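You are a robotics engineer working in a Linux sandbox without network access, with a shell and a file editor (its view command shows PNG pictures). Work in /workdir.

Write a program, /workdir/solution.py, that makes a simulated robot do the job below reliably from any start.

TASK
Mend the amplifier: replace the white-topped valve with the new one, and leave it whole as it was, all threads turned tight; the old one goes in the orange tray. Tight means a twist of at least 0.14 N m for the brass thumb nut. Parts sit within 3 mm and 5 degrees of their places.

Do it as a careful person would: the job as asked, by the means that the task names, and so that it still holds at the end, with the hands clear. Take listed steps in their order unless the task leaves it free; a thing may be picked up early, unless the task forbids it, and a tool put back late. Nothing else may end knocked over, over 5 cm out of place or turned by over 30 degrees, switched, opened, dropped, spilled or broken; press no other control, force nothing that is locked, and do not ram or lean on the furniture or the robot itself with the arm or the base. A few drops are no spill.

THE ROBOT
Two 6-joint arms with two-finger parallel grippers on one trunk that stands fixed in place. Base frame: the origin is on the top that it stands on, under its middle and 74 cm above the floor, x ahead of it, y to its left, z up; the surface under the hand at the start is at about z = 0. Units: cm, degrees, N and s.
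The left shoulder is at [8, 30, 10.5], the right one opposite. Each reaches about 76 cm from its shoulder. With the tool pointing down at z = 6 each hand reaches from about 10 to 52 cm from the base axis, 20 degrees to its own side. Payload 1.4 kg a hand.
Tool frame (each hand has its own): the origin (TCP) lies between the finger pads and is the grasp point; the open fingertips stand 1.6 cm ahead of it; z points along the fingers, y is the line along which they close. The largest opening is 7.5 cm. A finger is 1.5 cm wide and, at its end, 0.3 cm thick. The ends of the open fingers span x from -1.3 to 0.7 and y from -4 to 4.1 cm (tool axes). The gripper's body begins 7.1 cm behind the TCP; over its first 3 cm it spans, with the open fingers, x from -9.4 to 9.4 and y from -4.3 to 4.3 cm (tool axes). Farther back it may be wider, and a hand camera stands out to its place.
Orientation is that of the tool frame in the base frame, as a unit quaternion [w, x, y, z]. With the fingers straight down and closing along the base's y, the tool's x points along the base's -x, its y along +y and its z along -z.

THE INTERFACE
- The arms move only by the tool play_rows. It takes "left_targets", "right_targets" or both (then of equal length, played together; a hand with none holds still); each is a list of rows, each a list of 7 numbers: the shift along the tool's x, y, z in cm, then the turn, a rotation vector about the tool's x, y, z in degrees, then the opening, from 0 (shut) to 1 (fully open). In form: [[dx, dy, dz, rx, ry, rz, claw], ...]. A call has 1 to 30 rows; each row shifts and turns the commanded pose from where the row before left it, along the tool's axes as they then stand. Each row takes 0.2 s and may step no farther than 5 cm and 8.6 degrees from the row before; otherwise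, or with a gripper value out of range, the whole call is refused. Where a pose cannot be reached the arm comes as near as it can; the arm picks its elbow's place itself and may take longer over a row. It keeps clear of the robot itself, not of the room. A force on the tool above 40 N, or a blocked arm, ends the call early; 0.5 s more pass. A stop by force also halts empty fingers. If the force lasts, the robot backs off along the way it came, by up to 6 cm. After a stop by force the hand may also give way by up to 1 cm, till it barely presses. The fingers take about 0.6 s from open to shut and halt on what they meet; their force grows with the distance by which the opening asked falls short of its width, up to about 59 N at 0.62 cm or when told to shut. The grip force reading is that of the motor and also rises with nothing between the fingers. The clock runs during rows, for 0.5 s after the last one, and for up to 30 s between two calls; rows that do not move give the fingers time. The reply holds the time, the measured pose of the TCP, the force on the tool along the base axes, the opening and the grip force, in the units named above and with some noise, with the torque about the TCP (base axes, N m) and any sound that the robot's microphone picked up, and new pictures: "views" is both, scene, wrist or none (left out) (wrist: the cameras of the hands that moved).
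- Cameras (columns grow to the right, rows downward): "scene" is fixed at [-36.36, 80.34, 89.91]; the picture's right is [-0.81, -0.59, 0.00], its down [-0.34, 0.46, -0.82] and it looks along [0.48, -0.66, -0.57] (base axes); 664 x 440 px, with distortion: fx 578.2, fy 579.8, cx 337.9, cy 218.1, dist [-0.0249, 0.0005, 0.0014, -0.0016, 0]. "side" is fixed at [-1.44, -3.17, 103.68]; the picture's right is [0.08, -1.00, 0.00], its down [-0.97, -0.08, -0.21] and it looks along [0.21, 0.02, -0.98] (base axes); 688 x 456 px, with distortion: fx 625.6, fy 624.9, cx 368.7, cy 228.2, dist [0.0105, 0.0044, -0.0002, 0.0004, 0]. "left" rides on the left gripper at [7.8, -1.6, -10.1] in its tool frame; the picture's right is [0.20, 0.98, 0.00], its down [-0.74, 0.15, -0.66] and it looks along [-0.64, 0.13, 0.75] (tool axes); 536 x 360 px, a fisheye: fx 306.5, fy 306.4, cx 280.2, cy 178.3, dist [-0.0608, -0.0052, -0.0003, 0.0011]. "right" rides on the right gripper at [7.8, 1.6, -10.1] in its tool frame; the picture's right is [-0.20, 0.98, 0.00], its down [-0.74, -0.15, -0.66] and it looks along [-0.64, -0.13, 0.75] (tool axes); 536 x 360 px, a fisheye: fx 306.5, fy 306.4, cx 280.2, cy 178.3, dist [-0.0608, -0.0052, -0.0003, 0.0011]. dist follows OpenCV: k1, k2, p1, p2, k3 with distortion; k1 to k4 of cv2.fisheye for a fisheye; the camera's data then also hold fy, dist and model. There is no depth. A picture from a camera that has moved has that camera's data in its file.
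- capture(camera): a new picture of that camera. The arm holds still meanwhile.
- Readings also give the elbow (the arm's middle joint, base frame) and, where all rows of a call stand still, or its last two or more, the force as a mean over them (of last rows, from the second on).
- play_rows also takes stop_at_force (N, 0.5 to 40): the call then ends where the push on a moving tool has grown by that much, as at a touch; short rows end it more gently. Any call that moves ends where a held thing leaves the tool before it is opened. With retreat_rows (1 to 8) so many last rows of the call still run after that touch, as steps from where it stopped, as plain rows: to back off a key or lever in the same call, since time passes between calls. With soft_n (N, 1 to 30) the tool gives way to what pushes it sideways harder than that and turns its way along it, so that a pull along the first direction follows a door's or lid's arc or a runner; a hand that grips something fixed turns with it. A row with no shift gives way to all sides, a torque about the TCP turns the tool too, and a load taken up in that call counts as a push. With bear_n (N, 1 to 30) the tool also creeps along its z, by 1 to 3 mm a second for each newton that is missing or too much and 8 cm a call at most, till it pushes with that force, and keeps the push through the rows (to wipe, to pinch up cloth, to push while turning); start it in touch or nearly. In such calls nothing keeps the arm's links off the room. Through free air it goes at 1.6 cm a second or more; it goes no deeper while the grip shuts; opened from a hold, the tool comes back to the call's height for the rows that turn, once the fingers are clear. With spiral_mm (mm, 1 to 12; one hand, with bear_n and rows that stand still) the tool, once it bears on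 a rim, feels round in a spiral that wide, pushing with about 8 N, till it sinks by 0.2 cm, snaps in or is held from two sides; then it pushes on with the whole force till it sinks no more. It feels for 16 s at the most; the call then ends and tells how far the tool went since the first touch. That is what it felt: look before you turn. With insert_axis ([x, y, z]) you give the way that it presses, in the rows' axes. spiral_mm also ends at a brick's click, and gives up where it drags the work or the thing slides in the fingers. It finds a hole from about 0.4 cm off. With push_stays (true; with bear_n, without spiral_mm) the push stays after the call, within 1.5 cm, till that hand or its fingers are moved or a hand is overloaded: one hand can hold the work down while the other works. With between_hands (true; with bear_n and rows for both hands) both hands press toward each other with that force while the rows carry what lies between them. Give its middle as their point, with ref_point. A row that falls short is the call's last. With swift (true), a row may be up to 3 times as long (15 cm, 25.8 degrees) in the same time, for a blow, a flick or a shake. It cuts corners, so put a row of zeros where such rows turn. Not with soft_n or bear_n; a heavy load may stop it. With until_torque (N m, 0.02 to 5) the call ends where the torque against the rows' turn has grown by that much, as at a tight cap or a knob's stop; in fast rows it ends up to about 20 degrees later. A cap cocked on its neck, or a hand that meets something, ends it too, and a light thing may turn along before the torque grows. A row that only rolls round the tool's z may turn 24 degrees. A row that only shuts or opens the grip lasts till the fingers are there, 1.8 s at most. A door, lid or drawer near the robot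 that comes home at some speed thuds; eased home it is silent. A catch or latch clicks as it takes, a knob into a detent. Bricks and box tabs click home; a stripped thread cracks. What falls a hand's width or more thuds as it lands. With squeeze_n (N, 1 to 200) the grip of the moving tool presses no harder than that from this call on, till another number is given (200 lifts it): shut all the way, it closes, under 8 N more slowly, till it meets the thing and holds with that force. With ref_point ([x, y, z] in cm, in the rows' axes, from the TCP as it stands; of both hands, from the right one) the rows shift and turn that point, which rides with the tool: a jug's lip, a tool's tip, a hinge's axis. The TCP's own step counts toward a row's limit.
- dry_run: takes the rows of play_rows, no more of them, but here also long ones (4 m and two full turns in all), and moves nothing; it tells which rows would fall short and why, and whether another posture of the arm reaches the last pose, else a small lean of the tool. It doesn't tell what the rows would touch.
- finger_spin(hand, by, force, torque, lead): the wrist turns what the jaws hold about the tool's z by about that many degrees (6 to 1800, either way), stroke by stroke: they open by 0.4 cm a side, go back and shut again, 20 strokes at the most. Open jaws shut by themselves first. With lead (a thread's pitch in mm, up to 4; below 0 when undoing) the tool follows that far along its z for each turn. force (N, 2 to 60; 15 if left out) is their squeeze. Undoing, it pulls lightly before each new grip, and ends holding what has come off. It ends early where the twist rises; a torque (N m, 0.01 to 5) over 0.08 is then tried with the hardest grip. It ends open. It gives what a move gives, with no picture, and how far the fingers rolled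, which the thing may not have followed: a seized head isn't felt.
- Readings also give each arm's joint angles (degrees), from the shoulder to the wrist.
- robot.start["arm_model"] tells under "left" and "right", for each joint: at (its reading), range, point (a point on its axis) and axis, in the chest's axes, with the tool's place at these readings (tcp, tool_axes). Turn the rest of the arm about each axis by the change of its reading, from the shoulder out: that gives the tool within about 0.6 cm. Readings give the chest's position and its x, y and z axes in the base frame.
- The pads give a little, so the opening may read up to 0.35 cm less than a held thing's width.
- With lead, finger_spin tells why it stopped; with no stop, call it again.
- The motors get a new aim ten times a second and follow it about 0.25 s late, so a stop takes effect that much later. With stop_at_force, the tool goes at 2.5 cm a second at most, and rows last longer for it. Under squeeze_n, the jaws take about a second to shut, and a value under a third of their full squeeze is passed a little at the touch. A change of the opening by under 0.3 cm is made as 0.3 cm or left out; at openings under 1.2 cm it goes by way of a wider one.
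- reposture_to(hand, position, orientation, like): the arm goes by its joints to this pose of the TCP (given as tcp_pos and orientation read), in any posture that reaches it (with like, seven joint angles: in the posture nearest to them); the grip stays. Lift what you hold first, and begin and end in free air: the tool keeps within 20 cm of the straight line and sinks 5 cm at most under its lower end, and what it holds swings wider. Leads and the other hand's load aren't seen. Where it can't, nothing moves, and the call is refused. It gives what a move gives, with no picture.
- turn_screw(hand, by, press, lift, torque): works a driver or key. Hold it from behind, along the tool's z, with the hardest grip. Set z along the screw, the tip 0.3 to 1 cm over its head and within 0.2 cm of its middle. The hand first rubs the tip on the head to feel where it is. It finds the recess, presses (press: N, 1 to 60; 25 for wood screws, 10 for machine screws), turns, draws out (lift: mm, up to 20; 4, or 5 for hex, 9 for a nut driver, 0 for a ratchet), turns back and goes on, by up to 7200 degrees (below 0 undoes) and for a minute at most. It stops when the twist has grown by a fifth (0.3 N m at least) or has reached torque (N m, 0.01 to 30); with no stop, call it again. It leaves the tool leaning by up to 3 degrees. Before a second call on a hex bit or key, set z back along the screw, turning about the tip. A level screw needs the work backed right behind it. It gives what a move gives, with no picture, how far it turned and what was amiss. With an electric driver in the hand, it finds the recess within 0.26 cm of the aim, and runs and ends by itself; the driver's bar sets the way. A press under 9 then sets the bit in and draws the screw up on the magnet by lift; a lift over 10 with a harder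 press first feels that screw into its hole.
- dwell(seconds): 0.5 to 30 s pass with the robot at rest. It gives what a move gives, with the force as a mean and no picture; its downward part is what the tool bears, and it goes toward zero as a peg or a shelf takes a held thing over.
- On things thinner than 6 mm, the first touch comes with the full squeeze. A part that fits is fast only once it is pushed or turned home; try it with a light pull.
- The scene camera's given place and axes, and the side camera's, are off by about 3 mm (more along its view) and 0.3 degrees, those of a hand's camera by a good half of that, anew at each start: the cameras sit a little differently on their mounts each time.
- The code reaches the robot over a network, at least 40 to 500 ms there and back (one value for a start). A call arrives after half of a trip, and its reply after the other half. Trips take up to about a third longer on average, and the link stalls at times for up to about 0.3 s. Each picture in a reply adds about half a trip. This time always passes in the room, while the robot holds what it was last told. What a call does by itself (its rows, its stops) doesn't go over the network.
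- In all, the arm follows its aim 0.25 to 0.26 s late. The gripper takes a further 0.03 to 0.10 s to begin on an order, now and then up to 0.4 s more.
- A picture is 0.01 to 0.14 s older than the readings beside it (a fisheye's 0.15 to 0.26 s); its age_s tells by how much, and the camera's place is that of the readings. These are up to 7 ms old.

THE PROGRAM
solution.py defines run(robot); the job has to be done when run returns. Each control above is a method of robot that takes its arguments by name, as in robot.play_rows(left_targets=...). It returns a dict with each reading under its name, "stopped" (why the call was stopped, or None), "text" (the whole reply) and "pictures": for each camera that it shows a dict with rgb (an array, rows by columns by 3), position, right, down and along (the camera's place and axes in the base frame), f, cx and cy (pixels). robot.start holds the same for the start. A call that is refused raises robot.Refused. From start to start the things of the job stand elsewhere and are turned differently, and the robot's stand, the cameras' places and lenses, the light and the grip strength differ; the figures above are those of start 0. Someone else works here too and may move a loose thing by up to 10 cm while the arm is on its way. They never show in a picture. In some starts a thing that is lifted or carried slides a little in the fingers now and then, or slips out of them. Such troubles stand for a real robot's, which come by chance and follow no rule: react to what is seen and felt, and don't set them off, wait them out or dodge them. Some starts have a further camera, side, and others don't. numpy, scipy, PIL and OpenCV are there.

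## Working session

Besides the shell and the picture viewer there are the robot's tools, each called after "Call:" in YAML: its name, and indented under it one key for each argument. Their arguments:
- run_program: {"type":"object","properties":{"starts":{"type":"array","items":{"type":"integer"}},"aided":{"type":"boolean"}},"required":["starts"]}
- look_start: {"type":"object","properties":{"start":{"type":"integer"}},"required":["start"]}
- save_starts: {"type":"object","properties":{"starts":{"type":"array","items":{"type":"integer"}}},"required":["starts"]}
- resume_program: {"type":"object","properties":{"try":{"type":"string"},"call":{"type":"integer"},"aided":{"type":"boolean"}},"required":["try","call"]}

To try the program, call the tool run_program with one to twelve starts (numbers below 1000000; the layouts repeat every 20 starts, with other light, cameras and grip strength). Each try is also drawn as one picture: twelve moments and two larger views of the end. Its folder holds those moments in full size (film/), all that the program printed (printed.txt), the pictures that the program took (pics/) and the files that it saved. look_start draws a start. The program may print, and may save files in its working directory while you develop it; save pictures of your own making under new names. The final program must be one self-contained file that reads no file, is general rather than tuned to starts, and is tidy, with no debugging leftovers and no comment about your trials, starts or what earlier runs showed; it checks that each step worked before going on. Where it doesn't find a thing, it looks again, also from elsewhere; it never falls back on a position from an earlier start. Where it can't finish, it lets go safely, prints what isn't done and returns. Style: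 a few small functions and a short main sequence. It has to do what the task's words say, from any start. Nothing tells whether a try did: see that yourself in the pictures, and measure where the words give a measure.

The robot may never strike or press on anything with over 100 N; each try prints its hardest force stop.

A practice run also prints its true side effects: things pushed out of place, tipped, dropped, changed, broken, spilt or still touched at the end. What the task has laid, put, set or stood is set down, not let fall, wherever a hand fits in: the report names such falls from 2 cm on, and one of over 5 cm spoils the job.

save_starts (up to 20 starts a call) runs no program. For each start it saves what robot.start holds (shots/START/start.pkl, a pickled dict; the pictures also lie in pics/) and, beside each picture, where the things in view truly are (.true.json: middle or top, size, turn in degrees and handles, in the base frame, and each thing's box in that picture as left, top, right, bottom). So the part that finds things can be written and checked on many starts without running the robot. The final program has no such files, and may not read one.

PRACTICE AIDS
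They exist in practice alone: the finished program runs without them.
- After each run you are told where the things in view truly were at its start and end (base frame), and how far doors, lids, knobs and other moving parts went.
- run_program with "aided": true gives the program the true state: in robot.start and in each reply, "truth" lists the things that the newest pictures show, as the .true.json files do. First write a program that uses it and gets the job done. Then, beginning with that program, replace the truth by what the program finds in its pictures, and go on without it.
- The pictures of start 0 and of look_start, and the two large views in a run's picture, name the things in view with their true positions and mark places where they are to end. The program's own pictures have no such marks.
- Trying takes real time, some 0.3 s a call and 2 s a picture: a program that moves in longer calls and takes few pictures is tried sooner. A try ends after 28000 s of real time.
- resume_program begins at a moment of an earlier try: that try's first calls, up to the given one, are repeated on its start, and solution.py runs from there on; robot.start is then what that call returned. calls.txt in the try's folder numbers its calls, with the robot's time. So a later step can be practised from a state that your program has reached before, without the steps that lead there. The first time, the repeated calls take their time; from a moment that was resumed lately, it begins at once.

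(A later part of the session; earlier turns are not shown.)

Call:
run_program:
  starts: [20,23,26,31,22,25,27,33,38,24,36,32]
  aided: true

```text
start 20: the program ran to its end; ended at 1719 s after 871 calls; force stops 0; side effects: none; picture: runs/027_start20/film.png
truly, at the start (base frame, cm): valve amplifier middle [23.2, -0.9, 8.0], turned -94.0 degrees; valve guard middle [20.0, -0.7, 14.1], turned -94.0 degrees; valve middle [20.4, 4.3, 8.8], turned -94.0 degrees; valve middle [19.4, -23.1, 1.5], turned -98.0 degrees; valve middle [19.6, -5.7, 8.8], turned -94.0 degrees; brass thumb nut middle [20.7, 9.0, 15.5], turned -94.0 degrees; brass thumb nut middle [19.2, -10.3, 15.5], turned -94.0 degrees; white-topped valve middle [20.0, -0.7, 8.8], turned -94.0 degrees; orange tray top [32.7, 20.0, 0.4], turned -90.0 degrees; microphone grille middle [32.7, 37.0, 2.4], turned -90.0 degrees; valve holder middle [31.7, -22.0, 1.7], turned 90.0 degrees; orange tray middle [32.7, 20.0, 1.4], turned -90.0 degrees; blue microphone sleeve middle [32.7, 45.0, 3.3], turned -90.0 degrees; orange rubber damper middle [24.7, 38.0, 0.4], turned -90.0 degrees; yellow foam liner middle [24.7, 45.0, 1.5], turned -90.0 degrees; microphone capsule middle [17.7, 38.0, 1.1], turned -90.0 degrees
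truly, at the end (base frame, cm): valve amplifier middle [23.2, -0.9, 8.0], turned -94.0 degrees; valve guard middle [19.9, -0.8, 14.1], turned -95.0 degrees; valve middle [20.4, 4.3, 8.8], turned -94.0 degrees; valve middle [20.0, -0.7, 8.8], turned -94.0 degrees; valve middle [19.6, -5.7, 8.8], turned -94.0 degrees; brass thumb nut middle [20.7, 9.0, 15.5], turned 146.0 degrees; brass thumb nut middle [19.2, -10.3, 15.5], turned -47.0 degrees; white-topped valve middle [33.5, 20.1, 1.9], turned 94.0 degrees; orange tray top [32.8, 20.0, 0.4], turned -90.0 degrees; valve holder middle [31.7, -22.0, 1.7], turned 90.0 degrees; orange tray middle [32.8, 20.0, 1.4], turned -90.0 degrees; microphone grille middle [32.7, 37.0, 2.4], turned -90.0 degrees; orange rubber damper middle [24.7, 38.0, 0.4], turned -90.0 degrees; blue microphone sleeve middle [32.7, 45.0, 3.3], turned -90.0 degrees; microphone capsule middle [17.7, 38.0, 1.1], turned -90.0 degrees; valve amplifier volume knob middle [14.8, -9.1, 2.7], turned to -0.0 degrees (shut -135.0, open 135.0)
truly, parts that move: valve amplifier volume knob turns from -135 (shut) to 135 (open) degrees: 0 at the start, 0 to 0 on the way, -0 at the end
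test: inverted guard 350
The new valve is in, the guard is on, both nuts are tight and the old valve lies in the tray.

start 23: the program ran to its end; ended at 1991 s after 1064 calls; force stops 0; side effects: none; picture: runs/027_start23/film.png
truly, at the start (base frame, cm): valve amplifier middle [16.2, 5.1, 8.0], turned -80.0 degrees; valve guard middle [13.1, 4.5, 14.1], turned -80.0 degrees; valve middle [12.2, 9.4, 8.8], turned -80.0 degrees; valve middle [23.8, -12.4, 1.5], turned -99.0 degrees; valve middle [14.0, -0.4, 8.8], turned -80.0 degrees; brass thumb nut middle [11.3, 14.0, 15.5], turned -80.0 degrees; brass thumb nut middle [14.8, -5.1, 15.5], turned -80.0 degrees; white-topped valve middle [13.1, 4.5, 8.8], turned -80.0 degrees; orange tray top [32.7, 20.0, 0.4], turned -90.0 degrees; microphone grille middle [32.7, 37.0, 2.4], turned -90.0 degrees; valve holder middle [31.7, -22.0, 1.7], turned 90.0 degrees; orange tray middle [32.7, 20.0, 1.4], turned -90.0 degrees; blue microphone sleeve middle [32.7, 45.0, 3.3], turned -90.0 degrees; orange rubber damper middle [24.7, 38.0, 0.4], turned -90.0 degrees; yellow foam liner middle [24.7, 45.0, 1.5], turned -90.0 degrees; microphone capsule middle [17.7, 38.0, 1.1], turned -90.0 degrees
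truly, at the end (base frame, cm): valve amplifier middle [16.2, 5.1, 8.0], turned -80.0 degrees; valve guard middle [13.1, 4.6, 14.1], turned -80.0 degrees; valve middle [12.2, 9.4, 8.8], turned -80.0 degrees; valve middle [13.1, 4.5, 8.8], turned -80.0 degrees; valve middle [14.0, -0.4, 8.8], turned -80.0 degrees; brass thumb nut middle [11.3, 14.0, 15.5], turned 150.0 degrees; brass thumb nut middle [14.8, -5.1, 15.5], turned -3.0 degrees; white-topped valve middle [32.9, 20.0, 1.9], turned 80.0 degrees; orange tray top [32.7, 20.0, 0.4], turned -90.0 degrees; valve holder middle [31.7, -22.0, 1.7], turned 90.0 degrees; orange tray middle [32.7, 20.0, 1.4], turned -90.0 degrees; microphone grille middle [32.7, 37.0, 2.4], turned -90.0 degrees; orange rubber damper middle [24.7, 38.0, 0.4], turned -90.0 degrees; blue microphone sleeve middle [32.7, 45.0, 3.3], turned -90.0 degrees; microphone capsule middle [17.7, 38.0, 1.1], turned -90.0 degrees; amplifier leaflet middle [51.5, -2.0, 13.3], turned -90.0 degrees
truly, parts that move: valve amplifier volume knob turns from -135 (shut) to 135 (open) degrees: 0 at the start, 0 to 0 on the way, 0 at the end
test: inverted guard 415
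The new valve is in, the guard is on, both nuts are tight and the old valve lies in the tray.

start 26: the program ran to its end; ended at 1936 s after 953 calls; force stops 0; side effects: none; picture: runs/027_start26/film.png
truly, at the start (base frame, cm): valve amplifier middle [17.9, 3.6, 8.0], turned -85.0 degrees; valve guard middle [14.8, 3.4, 14.1], turned -85.0 degrees; valve middle [14.4, 8.4, 8.8], turned -85.0 degrees; valve middle [31.2, 3.3, 1.5], turned 176.0 degrees; valve middle [15.2, -1.6, 8.8], turned -85.0 degrees; brass thumb nut middle [14.0, 13.1, 15.5], turned -85.0 degrees; brass thumb nut middle [15.5, -6.3, 15.5], turned -85.0 degrees; white-topped valve middle [14.8, 3.4, 8.8], turned -85.0 degrees; orange tray top [27.7, 25.0, 0.4], turned -90.0 degrees; orange tray middle [27.7, 25.0, 1.4], turned -90.0 degrees; microphone grille middle [27.7, 42.0, 2.4], turned -90.0 degrees; valve holder middle [26.7, -17.0, 1.7], turned 90.0 degrees; blue microphone sleeve middle [27.7, 50.0, 3.3], turned -90.0 degrees; orange rubber damper middle [19.7, 43.0, 0.4], turned -90.0 degrees; amplifier leaflet middle [47.8, -0.9, 13.3], turned -88.0 degrees; yellow foam liner middle [19.7, 50.0, 1.5], turned -90.0 degrees
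truly, at the end (base frame, cm): valve amplifier middle [17.9, 3.6, 8.0], turned -86.0 degrees; valve guard middle [14.8, 3.3, 14.1], turned -86.0 degrees; valve middle [14.4, 8.4, 8.8], turned -86.0 degrees; valve middle [14.7, 3.4, 8.8], turned -85.0 degrees; valve middle [15.1, -1.6, 8.8], turned -86.0 degrees; brass thumb nut middle [14.0, 13.1, 15.5], turned 148.0 degrees; brass thumb nut middle [15.5, -6.3, 15.5], turned -37.0 degrees; white-topped valve middle [27.5, 25.5, 1.9], turned -67.0 degrees; orange tray top [27.7, 25.0, 0.4], turned -90.0 degrees; orange tray middle [27.7, 25.0, 1.4], turned -90.0 degrees; valve holder middle [26.7, -17.0, 1.7], turned 90.0 degrees; microphone grille middle [27.7, 42.1, 2.4], turned -90.0 degrees; amplifier leaflet middle [47.8, -0.9, 13.3], turned -88.0 degrees; orange rubber damper middle [19.7, 43.0, 0.4], turned -90.0 degrees; blue microphone sleeve middle [27.7, 50.0, 3.3], turned -90.0 degrees; valve amplifier volume knob middle [10.9, -5.7, 2.7], turned to 0.0 degrees (shut -135.0, open 135.0)
truly, parts that move: valve amplifier volume knob turns from -135 (shut) to 135 (open) degrees: 0 at the start, 0 to 0 on the way, 0 at the end
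test: inverted guard 453
#500 the new valve is not where it was
The new valve is in, the guard is on, both nuts are tight and the old valve lies in the tray.

start 31: the program ran to its end; ended at 2747 s after 1136 calls; force stops 0; side effects: none; picture: runs/027_start31/film.png
truly, at the start (base frame, cm): valve amplifier middle [26.6, 5.9, 8.0], turned -142.0 degrees; valve guard middle [24.6, 8.4, 14.1], turned -142.0 degrees; valve middle [28.5, 11.5, 8.8], turned -142.0 degrees; valve middle [27.5, -16.4, 1.5], turned -156.0 degrees; valve middle [20.6, 5.3, 8.8], turned -142.0 degrees; brass thumb nut middle [32.2, 14.4, 15.5], turned -142.0 degrees; brass thumb nut middle [16.9, 2.4, 15.5], turned -142.0 degrees; white-topped valve middle [24.6, 8.4, 8.8], turned -142.0 degrees; orange tray top [37.7, 30.0, 0.4], turned -90.0 degrees; orange tray middle [37.7, 30.0, 1.4], turned -90.0 degrees; microphone grille middle [37.7, 47.0, 2.4], turned -90.0 degrees; valve holder middle [36.7, -12.0, 1.7], turned 90.0 degrees; orange rubber damper middle [29.7, 48.0, 0.4], turned -90.0 degrees; blue microphone sleeve middle [37.7, 55.0, 3.3], turned -90.0 degrees; microphone capsule middle [22.7, 48.0, 1.1], turned -90.0 degrees; yellow foam liner middle [29.7, 55.0, 1.5], turned -90.0 degrees
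truly, at the end (base frame, cm): valve amplifier middle [26.5, 5.9, 8.0], turned -142.0 degrees; valve guard middle [24.5, 8.5, 14.1], turned 38.0 degrees; valve middle [28.5, 11.5, 8.8], turned -142.0 degrees; valve middle [24.6, 8.4, 8.8], turned -142.0 degrees; valve middle [20.6, 5.3, 8.8], turned -142.0 degrees; brass thumb nut middle [32.2, 14.4, 15.5], turned -62.0 degrees; brass thumb nut middle [16.9, 2.4, 15.5], turned -93.0 degrees; white-topped valve middle [39.0, 28.3, 1.9], turned 108.0 degrees; orange tray top [37.8, 29.8, 0.4], turned -89.0 degrees; orange tray middle [37.8, 29.8, 1.4], turned -89.0 degrees; valve holder middle [36.7, -12.0, 1.7], turned 90.0 degrees; valve amplifier volume knob middle [14.8, 6.6, 2.7], turned to 0.0 degrees (shut -135.0, open 135.0); microphone grille middle [37.7, 47.0, 2.4], turned -90.0 degrees; orange rubber damper middle [29.7, 48.0, 0.4], turned -90.0 degrees; amplifier leaflet middle [56.0, -0.1, 13.3], turned -87.0 degrees; green circuit board middle [24.0, -52.0, 2.9], turned -90.0 degrees
truly, parts that move: valve amplifier volume knob turns from -135 (shut) to 135 (open) degrees: 0 at the start, 0 to 0 on the way, 0 at the end
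#275 the thumb nut slipped out of the fingers
#520 the guard is nowhere to be seen
test: inverted guard 539
#658 the guard is not where it was
The new valve is in, the guard is on, both nuts are tight and the old valve lies in the tray.

start 22: the program ran to its end; ended at 1962 s after 1187 calls; force stops 0; side effects: none; picture: runs/027_start22/film.png
truly, at the start (base frame, cm): valve amplifier middle [17.2, -5.6, 8.0], turned -83.0 degrees; valve guard middle [14.1, -6.0, 14.1], turned -83.0 degrees; valve middle [13.4, -1.1, 8.8], turned -83.0 degrees; valve middle [36.3, -20.0, 1.5], turned -23.0 degrees; valve middle [14.7, -11.0, 8.8], turned -83.0 degrees; brass thumb nut middle [12.9, 3.6, 15.5], turned -83.0 degrees; brass thumb nut middle [15.2, -15.7, 15.5], turned -83.0 degrees; white-topped valve middle [14.1, -6.0, 8.8], turned -83.0 degrees; orange tray top [30.6, 15.8, 0.4], turned -148.0 degrees; microphone grille middle [32.7, 42.0, 2.4], turned -90.0 degrees; valve holder middle [31.7, -17.0, 1.7], turned 90.0 degrees; orange tray middle [30.6, 15.8, 1.4], turned -148.0 degrees; orange rubber damper middle [24.7, 43.0, 0.4], turned -90.0 degrees; blue microphone sleeve middle [32.7, 50.0, 3.3], turned -90.0 degrees; yellow foam liner middle [24.7, 50.0, 1.5], turned -90.0 degrees; amplifier leaflet middle [53.0, -3.8, 13.3], turned -90.0 degrees
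truly, at the end (base frame, cm): valve amplifier middle [17.2, -5.6, 8.0], turned -83.0 degrees; valve guard middle [14.0, -6.1, 14.1], turned -83.0 degrees; valve middle [13.4, -1.1, 8.8], turned -83.0 degrees; valve middle [14.0, -6.0, 8.8], turned -83.0 degrees; valve middle [14.6, -11.0, 8.8], turned -83.0 degrees; brass thumb nut middle [12.9, 3.6, 15.5], turned -108.0 degrees; brass thumb nut middle [15.2, -15.7, 15.5], turned -83.0 degrees; white-topped valve middle [30.4, 17.1, 1.9], turned -170.0 degrees; orange tray top [30.6, 15.8, 0.4], turned -148.0 degrees; valve holder middle [31.7, -17.0, 1.7], turned 90.0 degrees; orange tray middle [30.6, 15.8, 1.4], turned -148.0 degrees; microphone grille middle [32.7, 42.0, 2.4], turned -90.0 degrees; valve amplifier volume knob middle [10.6, -15.3, 2.7], turned to 0.0 degrees (shut -135.0, open 135.0); amplifier leaflet middle [53.0, -3.8, 13.3], turned -90.0 degrees; orange rubber damper middle [24.7, 43.0, 0.4], turned -90.0 degrees; microphone capsule middle [17.7, 43.0, 1.1], turned -90.0 degrees
truly, parts that move: valve amplifier volume knob turns from -135 (shut) to 135 (open) degrees: 0 at the start, 0 to 0 on the way, 0 at the end
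test: inverted thumb nut 258
#733 the left arm was stopped on its way
The new valve is in, the guard is on, both nuts are tight and the old valve lies in the tray.

start 25: the program ran to its end; ended at 1889 s after 1021 calls; force stops 0; side effects: none; picture: runs/027_start25/film.png
truly, at the start (base frame, cm): valve amplifier middle [26.0, -6.0, 8.0], turned -84.0 degrees; valve guard middle [22.8, -6.3, 14.1], turned -84.0 degrees; valve middle [22.3, -1.3, 8.8], turned -84.0 degrees; valve middle [41.1, -15.7, 1.5], turned -179.0 degrees; valve middle [23.3, -11.3, 8.8], turned -84.0 degrees; brass thumb nut middle [21.9, 3.4, 15.5], turned -84.0 degrees; brass thumb nut middle [23.8, -15.9, 15.5], turned -84.0 degrees; white-topped valve middle [22.8, -6.3, 8.8], turned -84.0 degrees; orange tray top [42.7, 10.0, 0.4], turned -90.0 degrees; microphone grille middle [42.7, 27.0, 2.4], turned -90.0 degrees; blue microphone sleeve middle [42.7, 35.0, 3.3], turned -90.0 degrees; valve holder middle [41.7, -32.0, 1.7], turned 90.0 degrees; yellow foam liner middle [34.7, 35.0, 1.5], turned -90.0 degrees; orange rubber damper middle [34.7, 28.0, 0.4], turned -90.0 degrees; microphone capsule middle [27.7, 28.0, 1.1], turned -90.0 degrees; stand stem middle [27.7, 35.0, 2.4], turned -90.0 degrees
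truly, at the end (base frame, cm): valve amplifier middle [26.0, -6.0, 8.0], turned -84.0 degrees; valve guard middle [22.8, -6.2, 14.1], turned -85.0 degrees; valve middle [22.3, -1.3, 8.8], turned -84.0 degrees; valve middle [22.8, -6.3, 8.8], turned -84.0 degrees; valve middle [23.3, -11.3, 8.8], turned -84.0 degrees; brass thumb nut middle [21.9, 3.4, 15.5], turned -160.0 degrees; brass thumb nut middle [23.8, -15.9, 15.5], turned 103.0 degrees; white-topped valve middle [43.8, 11.5, 1.9], turned -108.0 degrees; orange tray top [42.7, 10.0, 0.4], turned -90.0 degrees; valve amplifier volume knob middle [19.2, -15.5, 2.7], turned to -0.0 degrees (shut -135.0, open 135.0); microphone capsule middle [27.7, 28.0, 1.1], turned -90.0 degrees; microphone grille middle [42.7, 27.0, 2.4], turned -90.0 degrees; orange rubber damper middle [34.7, 28.0, 0.4], turned -90.0 degrees; yellow foam liner middle [34.7, 35.0, 1.5], turned -90.0 degrees; stand stem middle [27.7, 35.0, 2.4], turned -90.0 degrees; blue microphone sleeve middle [42.7, 35.0, 3.3], turned -90.0 degrees
truly, parts that move: valve amplifier volume knob turns from -135 (shut) to 135 (open) degrees: 0 at the start, 0 to 0 on the way, -0 at the end
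test: inverted thumb nut 353
#752 the thumb nut is not where it was
The new valve is in, the guard is on, both nuts are tight and the old valve lies in the tray.

start 27: the program ran to its end; ended at 1487 s after 900 calls; force stops 0; side effects: none; picture: runs/027_start27/film.png
truly, at the start (base frame, cm): valve amplifier middle [26.0, -4.0, 8.0], turned -102.0 degrees; valve guard middle [22.9, -3.4, 14.1], turned -102.0 degrees; valve middle [23.9, 1.5, 8.8], turned -102.0 degrees; valve middle [41.7, -9.7, 1.5], turned -157.0 degrees; valve middle [21.9, -8.3, 8.8], turned -102.0 degrees; brass thumb nut middle [24.8, 6.1, 15.5], turned -102.0 degrees; brass thumb nut middle [20.9, -12.9, 15.5], turned -102.0 degrees; white-topped valve middle [22.9, -3.4, 8.8], turned -102.0 degrees; orange tray top [42.7, 10.0, 0.4], turned -90.0 degrees; microphone grille middle [42.7, 27.0, 2.4], turned -90.0 degrees; blue microphone sleeve middle [42.7, 35.0, 3.3], turned -90.0 degrees; valve holder middle [41.7, -32.0, 1.7], turned 90.0 degrees; orange rubber damper middle [34.7, 28.0, 0.4], turned -90.0 degrees; yellow foam liner middle [34.7, 35.0, 1.5], turned -90.0 degrees; microphone capsule middle [27.7, 28.0, 1.1], turned -90.0 degrees; stand stem middle [27.7, 35.0, 2.4], turned -90.0 degrees
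truly, at the end (base frame, cm): valve amplifier middle [26.0, -4.0, 8.0], turned -102.0 degrees; valve guard middle [22.9, -3.3, 14.1], turned -102.0 degrees; valve middle [23.9, 1.5, 8.8], turned -102.0 degrees; valve middle [22.9, -3.4, 8.8], turned -102.0 degrees; valve middle [21.9, -8.3, 8.8], turned -102.0 degrees; brass thumb nut middle [24.8, 6.1, 15.5], turned 106.0 degrees; brass thumb nut middle [20.9, -12.9, 15.5], turned -52.0 degrees; white-topped valve middle [43.4, 11.2, 1.9], turned -102.0 degrees; orange tray top [42.7, 10.0, 0.4], turned -90.0 degrees; microphone capsule middle [27.7, 28.0, 1.1], turned -90.0 degrees; microphone grille middle [42.7, 27.0, 2.4], turned -90.0 degrees; orange rubber damper middle [34.7, 28.0, 0.4], turned -90.0 degrees; yellow foam liner middle [34.7, 35.0, 1.5], turned -90.0 degrees; stand stem middle [27.7, 35.0, 2.4], turned -90.0 degrees; blue microphone sleeve middle [42.7, 35.0, 3.3], turned -90.0 degrees; valve holder middle [41.7, -32.0, 1.7], turned 90.0 degrees
truly, parts that move: valve amplifier volume knob turns from -135 (shut) to 135 (open) degrees: 0 at the start, 0 to 0 on the way, 0 at the end
test: inverted thumb nut 202
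The new valve is in, the guard is on, both nuts are tight and the old valve lies in the tray.

start 33: the program ran to its end; ended at 2155 s after 1181 calls; force stops 0; side effects: none; picture: runs/027_start33/film.png
truly, at the start (base frame, cm): valve amplifier middle [31.5, -3.6, 8.0], turned -79.0 degrees; valve guard middle [28.3, -4.2, 14.1], turned -79.0 degrees; valve middle [27.4, 0.7, 8.8], turned -79.0 degrees; valve middle [46.7, -7.9, 1.5], turned 26.0 degrees; valve middle [29.3, -9.1, 8.8], turned -79.0 degrees; brass thumb nut middle [26.5, 5.3, 15.5], turned -79.0 degrees; brass thumb nut middle [30.2, -13.7, 15.5], turned -79.0 degrees; white-topped valve middle [28.3, -4.2, 8.8], turned -79.0 degrees; orange tray top [42.7, 20.0, 0.4], turned -90.0 degrees; microphone grille middle [42.7, 37.0, 2.4], turned -90.0 degrees; valve holder middle [41.7, -22.0, 1.7], turned 90.0 degrees; orange tray middle [42.7, 20.0, 1.4], turned -90.0 degrees; orange rubber damper middle [34.7, 38.0, 0.4], turned -90.0 degrees; blue microphone sleeve middle [42.7, 45.0, 3.3], turned -90.0 degrees; microphone capsule middle [27.7, 38.0, 1.1], turned -90.0 degrees; yellow foam liner middle [34.7, 45.0, 1.5], turned -90.0 degrees
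truly, at the end (base frame, cm): valve amplifier middle [31.5, -3.6, 8.0], turned -79.0 degrees; valve guard middle [28.3, -4.3, 14.1], turned -79.0 degrees; valve middle [27.4, 0.7, 8.8], turned -79.0 degrees; valve middle [28.3, -4.2, 8.8], turned -78.0 degrees; valve middle [29.3, -9.1, 8.8], turned -79.0 degrees; brass thumb nut middle [26.5, 5.3, 15.5], turned -49.0 degrees; brass thumb nut middle [30.2, -13.7, 15.5], turned -24.0 degrees; white-topped valve middle [43.5, 21.0, 1.9], turned -70.0 degrees; orange tray top [42.7, 20.0, 0.4], turned -90.0 degrees; valve amplifier volume knob middle [25.6, -13.7, 2.7], turned to 0.0 degrees (shut -135.0, open 135.0); valve holder middle [41.7, -22.0, 1.7], turned 90.0 degrees; orange tray middle [42.7, 20.0, 1.4], turned -90.0 degrees; microphone capsule middle [27.7, 38.0, 1.1], turned -90.0 degrees; microphone grille middle [42.7, 37.0, 2.4], turned -90.0 degrees; orange rubber damper middle [34.7, 38.0, 0.4], turned -90.0 degrees; yellow foam liner middle [34.7, 45.0, 1.5], turned -90.0 degrees
truly, parts that move: valve amplifier volume knob turns from -135 (shut) to 135 (open) degrees: 0 at the start, 0 to 0 on the way, 0 at the end
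#906 the thumb nut does not go in
The new valve is in, the guard is on, both nuts are tight and the old valve lies in the tray.

start 38: the program ran to its end; ended at 1460 s after 775 calls; force stops 0; side effects: none; picture: runs/027_start38/film.png
truly, at the start (base frame, cm): valve amplifier middle [26.6, 0.5, 8.0], turned -63.0 degrees; valve guard middle [23.8, -1.0, 14.1], turned -63.0 degrees; valve middle [21.5, 3.5, 8.8], turned -63.0 degrees; valve middle [44.7, -1.7, 1.5], turned -40.0 degrees; valve middle [26.1, -5.4, 8.8], turned -63.0 degrees; brass thumb nut middle [19.4, 7.7, 15.5], turned -63.0 degrees; brass thumb nut middle [28.2, -9.6, 15.5], turned -63.0 degrees; white-topped valve middle [23.8, -1.0, 8.8], turned -63.0 degrees; orange tray top [42.7, 20.0, 0.4], turned -90.0 degrees; microphone grille middle [42.7, 37.0, 2.4], turned -90.0 degrees; valve holder middle [41.7, -22.0, 1.7], turned 90.0 degrees; orange tray middle [42.7, 20.0, 1.4], turned -90.0 degrees; orange rubber damper middle [34.7, 38.0, 0.4], turned -90.0 degrees; blue microphone sleeve middle [42.7, 45.0, 3.3], turned -90.0 degrees; microphone capsule middle [27.7, 38.0, 1.1], turned -90.0 degrees; yellow foam liner middle [34.7, 45.0, 1.5], turned -90.0 degrees
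truly, at the end (base frame, cm): valve amplifier middle [26.6, 0.5, 8.0], turned -63.0 degrees; valve guard middle [23.8, -0.9, 14.1], turned -63.0 degrees; valve middle [21.5, 3.5, 8.8], turned -63.0 degrees; valve middle [23.8, -1.0, 8.8], turned -64.0 degrees; valve middle [26.0, -5.4, 8.8], turned -63.0 degrees; brass thumb nut middle [19.4, 7.7, 15.5], turned -120.0 degrees; brass thumb nut middle [28.2, -9.6, 15.5], turned 32.0 degrees; white-topped valve middle [42.8, 17.6, 1.9], turned -91.0 degrees; orange tray top [42.7, 19.8, 0.4], turned -90.0 degrees; valve holder middle [41.7, -22.0, 1.7], turned 90.0 degrees; valve amplifier volume knob middle [23.7, -10.9, 2.7], turned to 0.0 degrees (shut -135.0, open 135.0); orange tray middle [42.7, 19.8, 1.4], turned -90.0 degrees; microphone capsule middle [27.7, 38.0, 1.1], turned -90.0 degrees; microphone grille middle [42.7, 37.0, 2.4], turned -90.0 degrees; orange rubber damper middle [34.7, 38.0, 0.4], turned -90.0 degrees; yellow foam liner middle [34.7, 45.0, 1.5], turned -90.0 degrees
truly, parts that move: valve amplifier volume knob turns from -135 (shut) to 135 (open) degrees: 0 at the start, 0 to 0 on the way, 0 at the end
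test: no side
The new valve is in, the guard is on, both nuts are tight and the old valve lies in the tray.

start 24: the program ran to its end; ended at 1607 s after 961 calls; force stops 0; side effects: none; picture: runs/027_start24/film.png
truly, at the start (base frame, cm): valve amplifier middle [17.7, -6.2, 8.0], turned -83.0 degrees; valve guard middle [14.6, -6.6, 14.1], turned -83.0 degrees; valve middle [14.0, -1.6, 8.8], turned -83.0 degrees; valve middle [17.7, 20.8, 1.5], turned 31.0 degrees; valve middle [15.1, -11.6, 8.8], turned -83.0 degrees; brass thumb nut middle [13.5, 3.0, 15.5], turned -83.0 degrees; brass thumb nut middle [15.7, -16.2, 15.5], turned -83.0 degrees; white-topped valve middle [14.6, -6.6, 8.8], turned -83.0 degrees; orange tray top [30.8, 24.1, 0.4], turned -84.0 degrees; orange tray middle [30.8, 24.1, 1.4], turned -84.0 degrees; microphone grille middle [32.7, 47.0, 2.4], turned -90.0 degrees; valve holder middle [31.7, -12.0, 1.7], turned 90.0 degrees; amplifier leaflet middle [51.5, 10.8, 13.3], turned -94.0 degrees; orange rubber damper middle [24.7, 48.0, 0.4], turned -90.0 degrees; blue microphone sleeve middle [32.7, 55.0, 3.3], turned -90.0 degrees; yellow foam liner middle [24.7, 55.0, 1.5], turned -90.0 degrees
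truly, at the end (base frame, cm): valve amplifier middle [17.7, -6.2, 8.0], turned -83.0 degrees; valve guard middle [14.5, -6.5, 14.1], turned -83.0 degrees; valve middle [14.0, -1.6, 8.8], turned -83.0 degrees; valve middle [14.6, -6.6, 8.8], turned -83.0 degrees; valve middle [15.1, -11.6, 8.8], turned -83.0 degrees; brass thumb nut middle [13.4, 3.0, 15.5], turned -49.0 degrees; brass thumb nut middle [15.7, -16.2, 15.5], turned 3.0 degrees; white-topped valve middle [31.5, 23.9, 1.9], turned -69.0 degrees; orange tray top [30.8, 24.1, 0.4], turned -85.0 degrees; orange tray middle [30.8, 24.1, 1.4], turned -85.0 degrees; valve holder middle [31.7, -12.0, 1.7], turned 90.0 degrees; amplifier leaflet middle [51.5, 10.8, 13.3], turned -94.0 degrees; valve amplifier volume knob middle [11.1, -15.9, 2.7], turned to 0.0 degrees (shut -135.0, open 135.0); microphone grille middle [32.7, 47.0, 2.4], turned -90.0 degrees; orange rubber damper middle [24.7, 48.0, 0.4], turned -90.0 degrees; green circuit board middle [19.0, -52.0, 2.9], turned -90.0 degrees
truly, parts that move: valve amplifier volume knob turns from -135 (shut) to 135 (open) degrees: 0 at the start, 0 to 0 on the way, 0 at the end
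#373 the new valve is not where it was
test drop thumb_nut at call 511
#514 the thumb nut slipped out of the fingers
The new valve is in, the guard is on, both nuts are tight and the old valve lies in the tray.

start 36: the program ran to its end; ended at 1358 s after 781 calls; force stops 0; side effects: none; picture: runs/027_start36/film.png
truly, at the start (base frame, cm): valve amplifier middle [27.7, -0.4, 8.0], turned -89.0 degrees; valve guard middle [24.5, -0.4, 14.1], turned -89.0 degrees; valve middle [24.4, 4.6, 8.8], turned -89.0 degrees; valve middle [33.6, -18.3, 1.5], turned 44.0 degrees; valve middle [24.6, -5.4, 8.8], turned -89.0 degrees; brass thumb nut middle [24.3, 9.3, 15.5], turned -89.0 degrees; brass thumb nut middle [24.7, -10.1, 15.5], turned -89.0 degrees; white-topped valve middle [24.5, -0.4, 8.8], turned -89.0 degrees; orange tray top [42.7, 10.0, 0.4], turned -90.0 degrees; microphone grille middle [42.7, 27.0, 2.4], turned -90.0 degrees; blue microphone sleeve middle [42.7, 35.0, 3.3], turned -90.0 degrees; valve holder middle [41.7, -32.0, 1.7], turned 90.0 degrees; orange rubber damper middle [34.7, 28.0, 0.4], turned -90.0 degrees; yellow foam liner middle [34.7, 35.0, 1.5], turned -90.0 degrees; microphone capsule middle [27.7, 28.0, 1.1], turned -90.0 degrees; stand stem middle [27.7, 35.0, 2.4], turned -90.0 degrees
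truly, at the end (base frame, cm): valve amplifier middle [27.7, -0.4, 8.0], turned -89.0 degrees; valve guard middle [24.5, -0.4, 14.1], turned -89.0 degrees; valve middle [24.4, 4.6, 8.8], turned -89.0 degrees; valve middle [24.5, -0.4, 8.8], turned -88.0 degrees; valve middle [24.6, -5.4, 8.8], turned -89.0 degrees; brass thumb nut middle [24.3, 9.3, 15.5], turned 133.0 degrees; brass thumb nut middle [24.7, -10.1, 15.5], turned -86.0 degrees; white-topped valve middle [42.5, 9.0, 1.9], turned 91.0 degrees; orange tray top [42.7, 10.0, 0.4], turned -90.0 degrees; microphone capsule middle [27.7, 28.0, 1.1], turned -90.0 degrees; microphone grille middle [42.7, 27.0, 2.4], turned -90.0 degrees; orange rubber damper middle [34.7, 28.0, 0.4], turned -90.0 degrees; valve holder middle [41.7, -32.0, 1.7], turned 90.0 degrees; valve amplifier volume knob middle [20.1, -9.3, 2.7], turned to 0.0 degrees (shut -135.0, open 135.0); yellow foam liner middle [34.7, 35.0, 1.5], turned -90.0 degrees; stand stem middle [27.7, 35.0, 2.4], turned -90.0 degrees
truly, parts that move: valve amplifier volume knob turns from -135 (shut) to 135 (open) degrees: 0 at the start, 0 to 0 on the way, 0 at the end
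test drop guard at call 404
#407 the guard slipped out of the fingers
The new valve is in, the guard is on, both nuts are tight and the old valve lies in the tray.

start 32: the program ran to its end; ended at 1493 s after 911 calls; force stops 0; side effects: none; picture: runs/027_start32/film.png
truly, at the start (base frame, cm): valve amplifier middle [22.6, 8.1, 8.0], turned -67.0 degrees; valve guard middle [19.6, 6.9, 14.1], turned -67.0 degrees; valve middle [17.7, 11.4, 8.8], turned -67.0 degrees; valve middle [44.9, -11.5, 1.5], turned 148.0 degrees; valve middle [21.6, 2.3, 8.8], turned -67.0 degrees; brass thumb nut middle [15.8, 15.8, 15.5], turned -67.0 degrees; brass thumb nut middle [23.5, -2.1, 15.5], turned -67.0 degrees; white-topped valve middle [19.6, 6.9, 8.8], turned -67.0 degrees; orange tray top [32.7, 30.0, 0.4], turned -90.0 degrees; orange tray middle [32.7, 30.0, 1.4], turned -90.0 degrees; amplifier leaflet middle [51.8, 17.6, 13.3], turned -88.0 degrees; microphone grille middle [32.7, 47.0, 2.4], turned -90.0 degrees; valve holder middle [31.7, -12.0, 1.7], turned 90.0 degrees; orange rubber damper middle [24.7, 48.0, 0.4], turned -90.0 degrees; blue microphone sleeve middle [32.7, 55.0, 3.3], turned -90.0 degrees; microphone capsule middle [17.7, 48.0, 1.1], turned -90.0 degrees
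truly, at the end (base frame, cm): valve amplifier middle [22.6, 8.1, 8.0], turned -67.0 degrees; valve guard middle [19.6, 6.7, 14.1], turned -67.0 degrees; valve middle [17.6, 11.4, 8.8], turned -67.0 degrees; valve middle [19.6, 6.9, 8.8], turned -67.0 degrees; valve middle [21.6, 2.3, 8.8], turned -67.0 degrees; brass thumb nut middle [15.8, 15.8, 15.5], turned 173.0 degrees; brass thumb nut middle [23.5, -2.1, 15.5], turned -103.0 degrees; white-topped valve middle [32.6, 30.1, 1.9], turned -179.0 degrees; orange tray top [32.7, 30.0, 0.4], turned -90.0 degrees; valve holder middle [31.7, -12.0, 1.7], turned 90.0 degrees; amplifier leaflet middle [51.8, 17.6, 13.3], turned -88.0 degrees; orange tray middle [32.7, 30.0, 1.4], turned -90.0 degrees; valve amplifier volume knob middle [18.9, -3.0, 2.7], turned to 0.0 degrees (shut -135.0, open 135.0); microphone grille middle [32.7, 47.0, 2.4], turned -90.0 degrees; orange rubber damper middle [24.7, 48.0, 0.4], turned -90.0 degrees
truly, parts that move: valve amplifier volume knob turns from -135 (shut) to 135 (open) degrees: 0 at the start, 0 to 0 on the way, 0 at the end
#455 the guard is not where it was
test drop thumb_nut at call 730
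#733 the thumb nut slipped out of the fingers
The new valve is in, the guard is on, both nuts are tight and the old valve lies in the tray.
```

```bash
cd /workdir; cp -r src src_027; grep -E "recognise guard|MISHAP|TEST|candidates guard" runs/027_start31/log.txt | cut -c1-170 | head -24; echo; grep -hE "recognise guard" runs/027_start{20,23,26}/log.txt | grep "lean 180" | cut -c1-150 | head -12; echo; grep -B3 "MISHAP" runs/027_start22/log.txt | cut -c1-260; grep -h leant runs/027_*/log.txt | head
```

```text
MISHAP the thumb nut slipped out of the fingers [('take_off', 1944), ('take_off', 1758), ('park', 1570), ('carry', 1940), ('carry', 1537), ('travel', 745), ('run_rows', 7
recognise guard [0.97] [ 34.34 -25.28   1.4 ] lean 0
TEST INVERT 358
candidates guard [(0.81, 21.0, -20.5, 120), (0.81, 20.0, -20.0, 300), (0.63, 49.0, -13.0, 280), (0.62, 56.0, 47.5, 0)]
recognise guard [ 0.76  0.7  -0.2  -0.2   0.62 -0.18 -0.2  -0.17  0.66  0.65  0.65  0.65  0.65  0.47] [ 20.14 -20.17   1.4 ] lean 0
recognise guard [ 0.52  0.62 -0.37 -0.36 -0.37 -0.37 -0.37 -0.37  0.56  0.55  0.56  0.56  0.56  0.56] [ 20.46 -20.38   0.  ] lean 180
recognise guard [ 0.44  0.58 -0.38 -0.38 -0.39 -0.38 -0.38 -0.39  0.55  0.55  0.55  0.55  0.55  0.55] [ 20.45 -20.38   0.  ] lean 180
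recognise guard [ 0.12  0.48 -0.65 -0.94 -0.69  0.19 -0.68 -0.63  0.52  0.51  0.34  0.57  0.22 -0.44] [ 20.39 -20.52   0.25] lean 170
recognise guard [ 0.22  0.48 -0.54 -0.72 -0.62 -0.65 -0.66 -0.66  0.57  0.59  0.52  0.62 -0.67  0.41] [ 20.29 -20.4    0.49] lean 167
recognise guard [ 0.29  0.5  -0.74 -0.79 -0.59 -0.59 -0.6  -0.52  0.57  0.58  0.53  0.56  0.3   0.36] [ 20.31 -20.3    0.55] lean 164
recognise guard [ 0.27  0.64  0.29  0.42 -0.79  0.13  0.33 -0.76  0.34 -0.37 -0.56 -0.54 -0.53  0.55] [ 50.14 -12.19  -0.  ] lean 180
recognise guard [ 0.24  0.64 -0.73  0.2  -0.71  0.38  0.19  0.2  -0.78 -0.41  0.5  -0.41 -0.67  0.42] [ 50.03 -11.77   0.  ] lean 180
recognise guard [ 0.25  0.58 -0.78  0.18 -0.82  0.27 -0.83  0.21 -0.76 -0.38  0.24 -0.38 -0.74  0.24] [ 49.93 -10.5    0.  ] lean 180
recognise guard [ 0.21  0.42  0.18 -0.55  0.21 -0.67 -0.41 -0.6  -0.44 -0.65 -0.37 -1.03 -0.65  0.37] [58.58 44.63  0.  ] lean 180
recognise guard [ 0.14  0.24  0.11 -0.61  0.11 -0.77 -0.82 -0.78 -0.67 -0.79 -0.67 -0.74 -0.75  0.24] [59.02 44.67  0.  ] lean 180
recognise guard [0.29 0.27 0.2  0.31 0.21 0.11 0.15 0.08 0.23 0.27 0.23 0.14 0.26 0.18 0.24 0.27] [25.31  9.18 14.8 ] lean 180
recognise guard [ 0.21  0.2   0.19  0.22  0.14  0.18  0.15 -0.86  0.15  0.09  0.11  0.13  0.08  0.11  0.21  0.13] [25.29  9.63 14.8 ] lean 180
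candidates guard [(0.88, 20.0, -20.0, 300), (0.88, 20.5, -20.0, 120), (0.65, 49.0, -13.0, 280), (0.65, 56.0, 47.5, 0)]
recognise guard [ 0.28  0.63 -0.46 -0.52  0.38 -0.6  -0.58 -0.61  0.69  0.64  0.62  0.58  0.44  0.43] [ 20.3  -20.26   0.67] lean 164
recognise guard [ 0.31  0.46 -0.75 -0.78 -0.78 -0.5  -0.49 -0.69  0.52  0.52  0.53  0.51  0.54  0.53] [ 20.21 -20.39   0.22] lean 165
recognise guard [ 0.39  0.59 -0.84 -0.85 -0.83 -0.4   0.3  -0.75  0.42  0.43  0.53  0.42  0.43  0.44] [ 20.47 -20.28   0.  ] lean 180
recognise guard [ 0.36  0.5  -0.52 -0.49 -0.59 -0.59 -0.65 -0.43 -0.62  0.48  0.58 -0.54  0.72  0.71] [ 20.15 -20.33   0.85] lean 163
recognise guard [ 0.32  0.53 -0.62 -0.6  -0.4  -0.48 -0.48 -0.59  0.58  0.5   0.52  0.5   0.52  0.52] [ 20.46 -20.23   0.63] lean 165
recognise guard [ 0.32  0.66 -0.63 -0.62 -0.48 -0.63 -0.48 -0.61  0.64  0.6   0.55  0.56  0.56  0.55] [ 20.32 -20.32   0.  ] lean 180

recognise guard [ 0.38  0.84 -0.33 -0.27 -0.27 -0.27 -0.27 -0.27  0.78 -0.24  0.81  0.82  0.79  0.79] [16.99 23.65  0.  ] lean 180
recognise guard [ 0.47  0.87 -0.37 -0.23 -0.24 -0.24 -0.23 -0.23  0.79  0.82  0.83  0.82  0.76  0.76] [16.99 23.64  0.  ] lean 180
recognise guard [ 0.44  0.76 -0.48 -0.28 -0.28 -0.29 -0.28 -0.29  0.66  0.66  0.66  0.66  0.65  0.66] [16.89 23.75  0.  ] lean 180
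recognise guard [ 0.65  0.9  -0.34 -0.23 -0.22 -0.21  0.63 -0.21 -0.32  0.67  0.79  0.78  0.71  0.75] [32.96 -1.14 -0.  ] lean 180
recognise guard [ 0.47  0.71 -0.37 -0.37 -0.37 -0.37 -0.38 -0.36 -0.49  0.62  0.61  0.62  0.59  0.64] [32.87 -0.8   0.  ] lean 180
recognise guard [ 0.55  0.8  -0.28 -0.27 -0.4  -0.42 -0.46 -0.46  0.75  0.75  0.75  0.75  0.76  0.76] [32.9 -1.   0. ] lean 180
recognise guard [ 0.43  0.68 -0.33 -0.32 -0.34 -0.33 -0.33 -0.33  0.64  0.64  0.64  0.64  0.64  0.65] [32.92 -0.91  0.  ] lean 180
recognise guard [ 0.5   0.73 -0.29 -0.3  -0.29 -0.29 -0.29 -0.29  0.69  0.7   0.7   0.7   0.7   0.69] [32.95 -0.88 -0.  ] lean 180
recognise guard [ 0.35  0.61 -0.72 -0.85 -0.65 -0.67  0.41  0.3  -0.59 -0.55  0.6   0.59  0.6  -0.41] [ 30.25 -34.65   0.  ] lean 180
recognise guard [ 0.14  0.34 -0.94  0.09 -0.64  0.09 -0.92 -0.92 -0.67 -0.67 -0.67 -0.81 -0.81 -0.81] [48.68 17.76  0.  ] lean 180
recognise guard [ 0.15  0.36 -0.93 -0.92 -0.8   0.08 -0.94 -0.94 -0.76 -0.77 -0.78 -0.84 -0.86 -0.83] [48.63 17.75  0.  ] lean 180
recognise guard [ 0.46  0.87 -0.2  -0.29 -0.17 -0.17 -0.17 -0.18  0.79  0.8   0.8   0.8   0.8   0.65] [ 30.   -34.01   0.  ] lean 180

handover -inf []
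direct thumb nut 6.58 left [-0.98  0.    1.43] tilt 63 [20.91 15.15  0.21] lean 20
  #733 play_rows 1272.6 ["left hand out of reach, approached as far as the arm can: row 13 (row 13: the arm would meet the robot's body; short by 0.5 cm and 2.0 degrees)"]
MISHAP the left arm was stopped on its way [('put_nut_on', 1821), ('bring', 1513), ('park', 1569), ('bring', 1503), ('pick', 1448), ('reach', 1410), ('travel', 746)]
```

```bash
cd /workdir; grep -E "recognise thumb|MISHAP|TEST|direct thumb|lowered|=====" runs/027_start33/log.txt | grep -v "\-inf" | cut -c1-150 | sed -n 10,80p
```

```text
direct thumb nut 2.62 right [0.21 0.1  1.86] tilt 27 [ 24.89 -24.6    0.92] lean 76
recognise thumb nut [0.18 0.3  0.22 0.26 0.17 0.17 0.33 0.56 0.23 0.28] [ 24.79 -25.07   1.03] lean 90
recognise thumb nut [0.3  0.28 0.27 0.25 0.28 0.21 0.34 0.69 0.69 0.31] [ 24.76 -25.05   1.03] lean 90
recognise thumb nut [0.28 0.27 0.29 0.34 0.32 0.18 0.39 0.64 0.65 0.3 ] [ 24.69 -25.05   1.03] lean 90
TEST INVERT 292
direct thumb nut 3.95 right [-1.    0.    1.35] tilt 90 [ 32.12 -23.48   1.05] lean 90
direct thumb nut 6.71 right [-1.02  0.03  1.31] tilt 90 [ 33.08 -26.95   1.06] lean 90
recognise thumb nut [0.25 0.24 0.34 0.42 0.19 0.34 0.84 0.49 0.27 0.31] [ 33.28 -27.03   1.03] lean 90
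recognise thumb nut [0.27 0.27 0.31 0.38 0.27 0.3  0.72 0.71 0.35 0.28] [ 33.27 -27.03   1.03] lean 90
recognise thumb nut [0.34 0.26 0.33 0.34 0.26 0.31 0.73 0.74 0.35 0.27] [ 33.26 -27.01   1.03] lean 90
TEST INVERT 319
direct thumb nut 5.52 right [-1.    0.    1.35] tilt 90 [ 28.51 -30.44   1.06] lean 90
direct thumb nut 6.42 right [-0.92  0.04  1.31] tilt 90 [ 28.51 -30.44   1.06] lean 90
recognise thumb nut [0.42 0.3  0.4  0.74 0.36 0.38 0.6  0.45 0.27 0.19] [ 28.33 -30.47   1.03] lean 90
recognise thumb nut [0.3  0.32 0.33 0.63 0.45 0.33 0.47 0.43 0.35 0.21] [ 28.41 -30.65   1.03] lean 90
recognise thumb nut [0.28 0.25 0.33 0.65 0.35 0.31 0.39 0.41 0.38 0.23] [ 28.52 -30.64   1.03] lean 90
TEST INVERT 345
direct thumb nut 8.87 right [-0.57  0.   -0.5 ] tilt 135 [ 32.07 -25.23   1.62] lean 170
direct thumb nut 11.26 right [-0.65 -0.03 -0.57] tilt 135 [ 32.07 -25.23   1.62] lean 170
recognise thumb nut [0.53 0.59 0.43 0.49 0.39 0.53 0.49 0.39 0.33 0.41] [ 32.1  -25.45   1.46] lean 180
recognise thumb nut [0.64 0.72 0.38 0.41 0.29 0.39 0.44 0.32 0.37 0.39] [ 32.04 -25.48   1.46] lean 180
recognise thumb nut [0.7  0.77 0.36 0.42 0.43 0.37 0.37 0.34 0.36 0.36] [ 32.04 -25.51   1.46] lean 180
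recognise thumb nut [0.54 0.52] [ 31.8  -25.39   0.  ] lean 0
===== take_off 0 t 807.9 call 373
===== pick_out_old_valve 0 t 849.2 call 397
===== put_in_tray 0 t 859.1 call 402
===== plug_in 0 t 911.0 call 430
 lowered new valve 0 1.57
 lowered new valve 1 1.17
===== put_guard_on 0 t 1069.0 call 545
 lowered guard 0 0.41
===== put_nut_on 0 t 1130.7 call 593
direct thumb nut -2.31 left [-0.18 -0.31  1.91] tilt 9 [26.25  5.36 15.4 ] lean 0
direct thumb nut -0.94 left [-0.14 -0.29  2.03] tilt 9 [26.25  5.36 15.4 ] lean 0
 lowered thumb nut 0 -0.01
===== put_nut_on 0 t 1427.2 call 765
direct thumb nut -2.23 right [-0.34 -0.09  1.91] tilt 9 [ 30.1  -13.58  15.4 ] lean 0
direct thumb nut -0.84 right [-0.43 -0.23  1.85] tilt 11 [ 30.1  -13.58  15.4 ] lean 0
 lowered thumb nut 0 0.46
 lowered thumb nut 1 0.53
 lowered thumb nut 2 0.55
 lowered thumb nut 3 0.54
 lowered thumb nut 4 0.59
 lowered thumb nut 5 0.51
 lowered thumb nut 6 0.54
 lowered thumb nut 7 0.52
 lowered thumb nut 8 0.57
direct thumb nut 13.21 right [-0.37 -0.17  1.73] tilt 12 [ 30.91 -29.42   0.01] lean 0
recognise thumb nut [0.4] [ 30.99 -29.59   0.01] lean 0
recognise thumb nut [0.79 0.75 0.37 0.43 0.28 0.33 0.29 0.4  0.27 0.45] [ 31.23 -29.62  -0.  ] lean 0
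recognise thumb nut [0.76 0.83 0.34 0.39 0.41 0.35 0.36 0.41 0.39 0.37] [ 31.12 -29.69   1.46] lean 180
recognise thumb nut [0.7  0.82 0.39 0.45 0.33 0.34 0.37 0.38 0.31 0.37] [ 31.15 -29.7    1.46] lean 180
recognise thumb nut [0.29 0.6 ] [ 31.16 -29.62   1.46] lean 180
MISHAP the thumb nut does not go in [('put_nut_on', 1823), ('lower_onto', 1616)]
===== put_nut_on 1 t 1616.3 call 906
recognise thumb nut [0.71 0.88 0.46 0.33 0.41 0.5  0.33 0.37 0.45 0.47] [ 30.86 -29.64   1.46] lean 180
recognise thumb nut [0.69 0.84 0.53 0.39 0.41 0.47 0.4  0.38 0.35 0.51] [ 30.99 -29.66   1.46] lean 180
recognise thumb nut [0.62 0.81 0.44 0.34 0.39 0.39 0.39 0.4  0.43 0.47] [ 30.96 -29.64   1.46] lean 180
recognise thumb nut [0.3  0.73] [ 31.21 -29.83   1.46] lean 180
direct thumb nut -0.41 left [-0.6  -0.6  -0.22] tilt 135 [21.76 38.18  1.23] lean 97
direct thumb nut 2.05 left [-0.57 -0.52 -0.14] tilt 135 [21.76 38.18  1.23] lean 97
recognise thumb nut [0.18 0.22 0.1  0.24 0.59 0.27 0.29 0.24 0.19 0.23] [22.59 38.    1.03] lean 90
recognise thumb nut [0.28 0.21 0.21 0.31 0.71 0.33 0.29 0.24 0.27 0.27] [22.73 38.02  1.03] lean 90
recognise thumb nut [0.28 0.17 0.24 0.34 0.76 0.33 0.29 0.27 0.34 0.29] [22.71 38.05  1.03] lean 90
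direct thumb nut 9.40 left [-0.93  0.    1.58] tilt 54 [29.38 25.05  0.1 ] lean 10
direct thumb nut 11.57 left [-0.89  0.02  1.62] tilt 54 [29.38 25.05  0.1 ] lean 10
recognise thumb nut [0.82 0.72 0.37 0.39 0.43 0.34 0.38 0.35 0.36 0.25] [29.07 24.85 -0.  ] lean 0
recognise thumb nut [0.82 0.8  0.36 0.3  0.4  0.39 0.42 0.29 0.37 0.31] [29.03 24.87  0.  ] lean 0
recognise thumb nut [0.82 0.78 0.37 0.32 0.38 0.34 0.38 0.34 0.35 0.33] [29.03 24.87  0.  ] lean 0
recognise thumb nut [0.9  0.59] [29.1  24.88 -0.  ] lean 0
direct thumb nut 12.60 left [0.1  0.17 2.15] tilt 0 [27.39 19.74  0.01] lean 0
```

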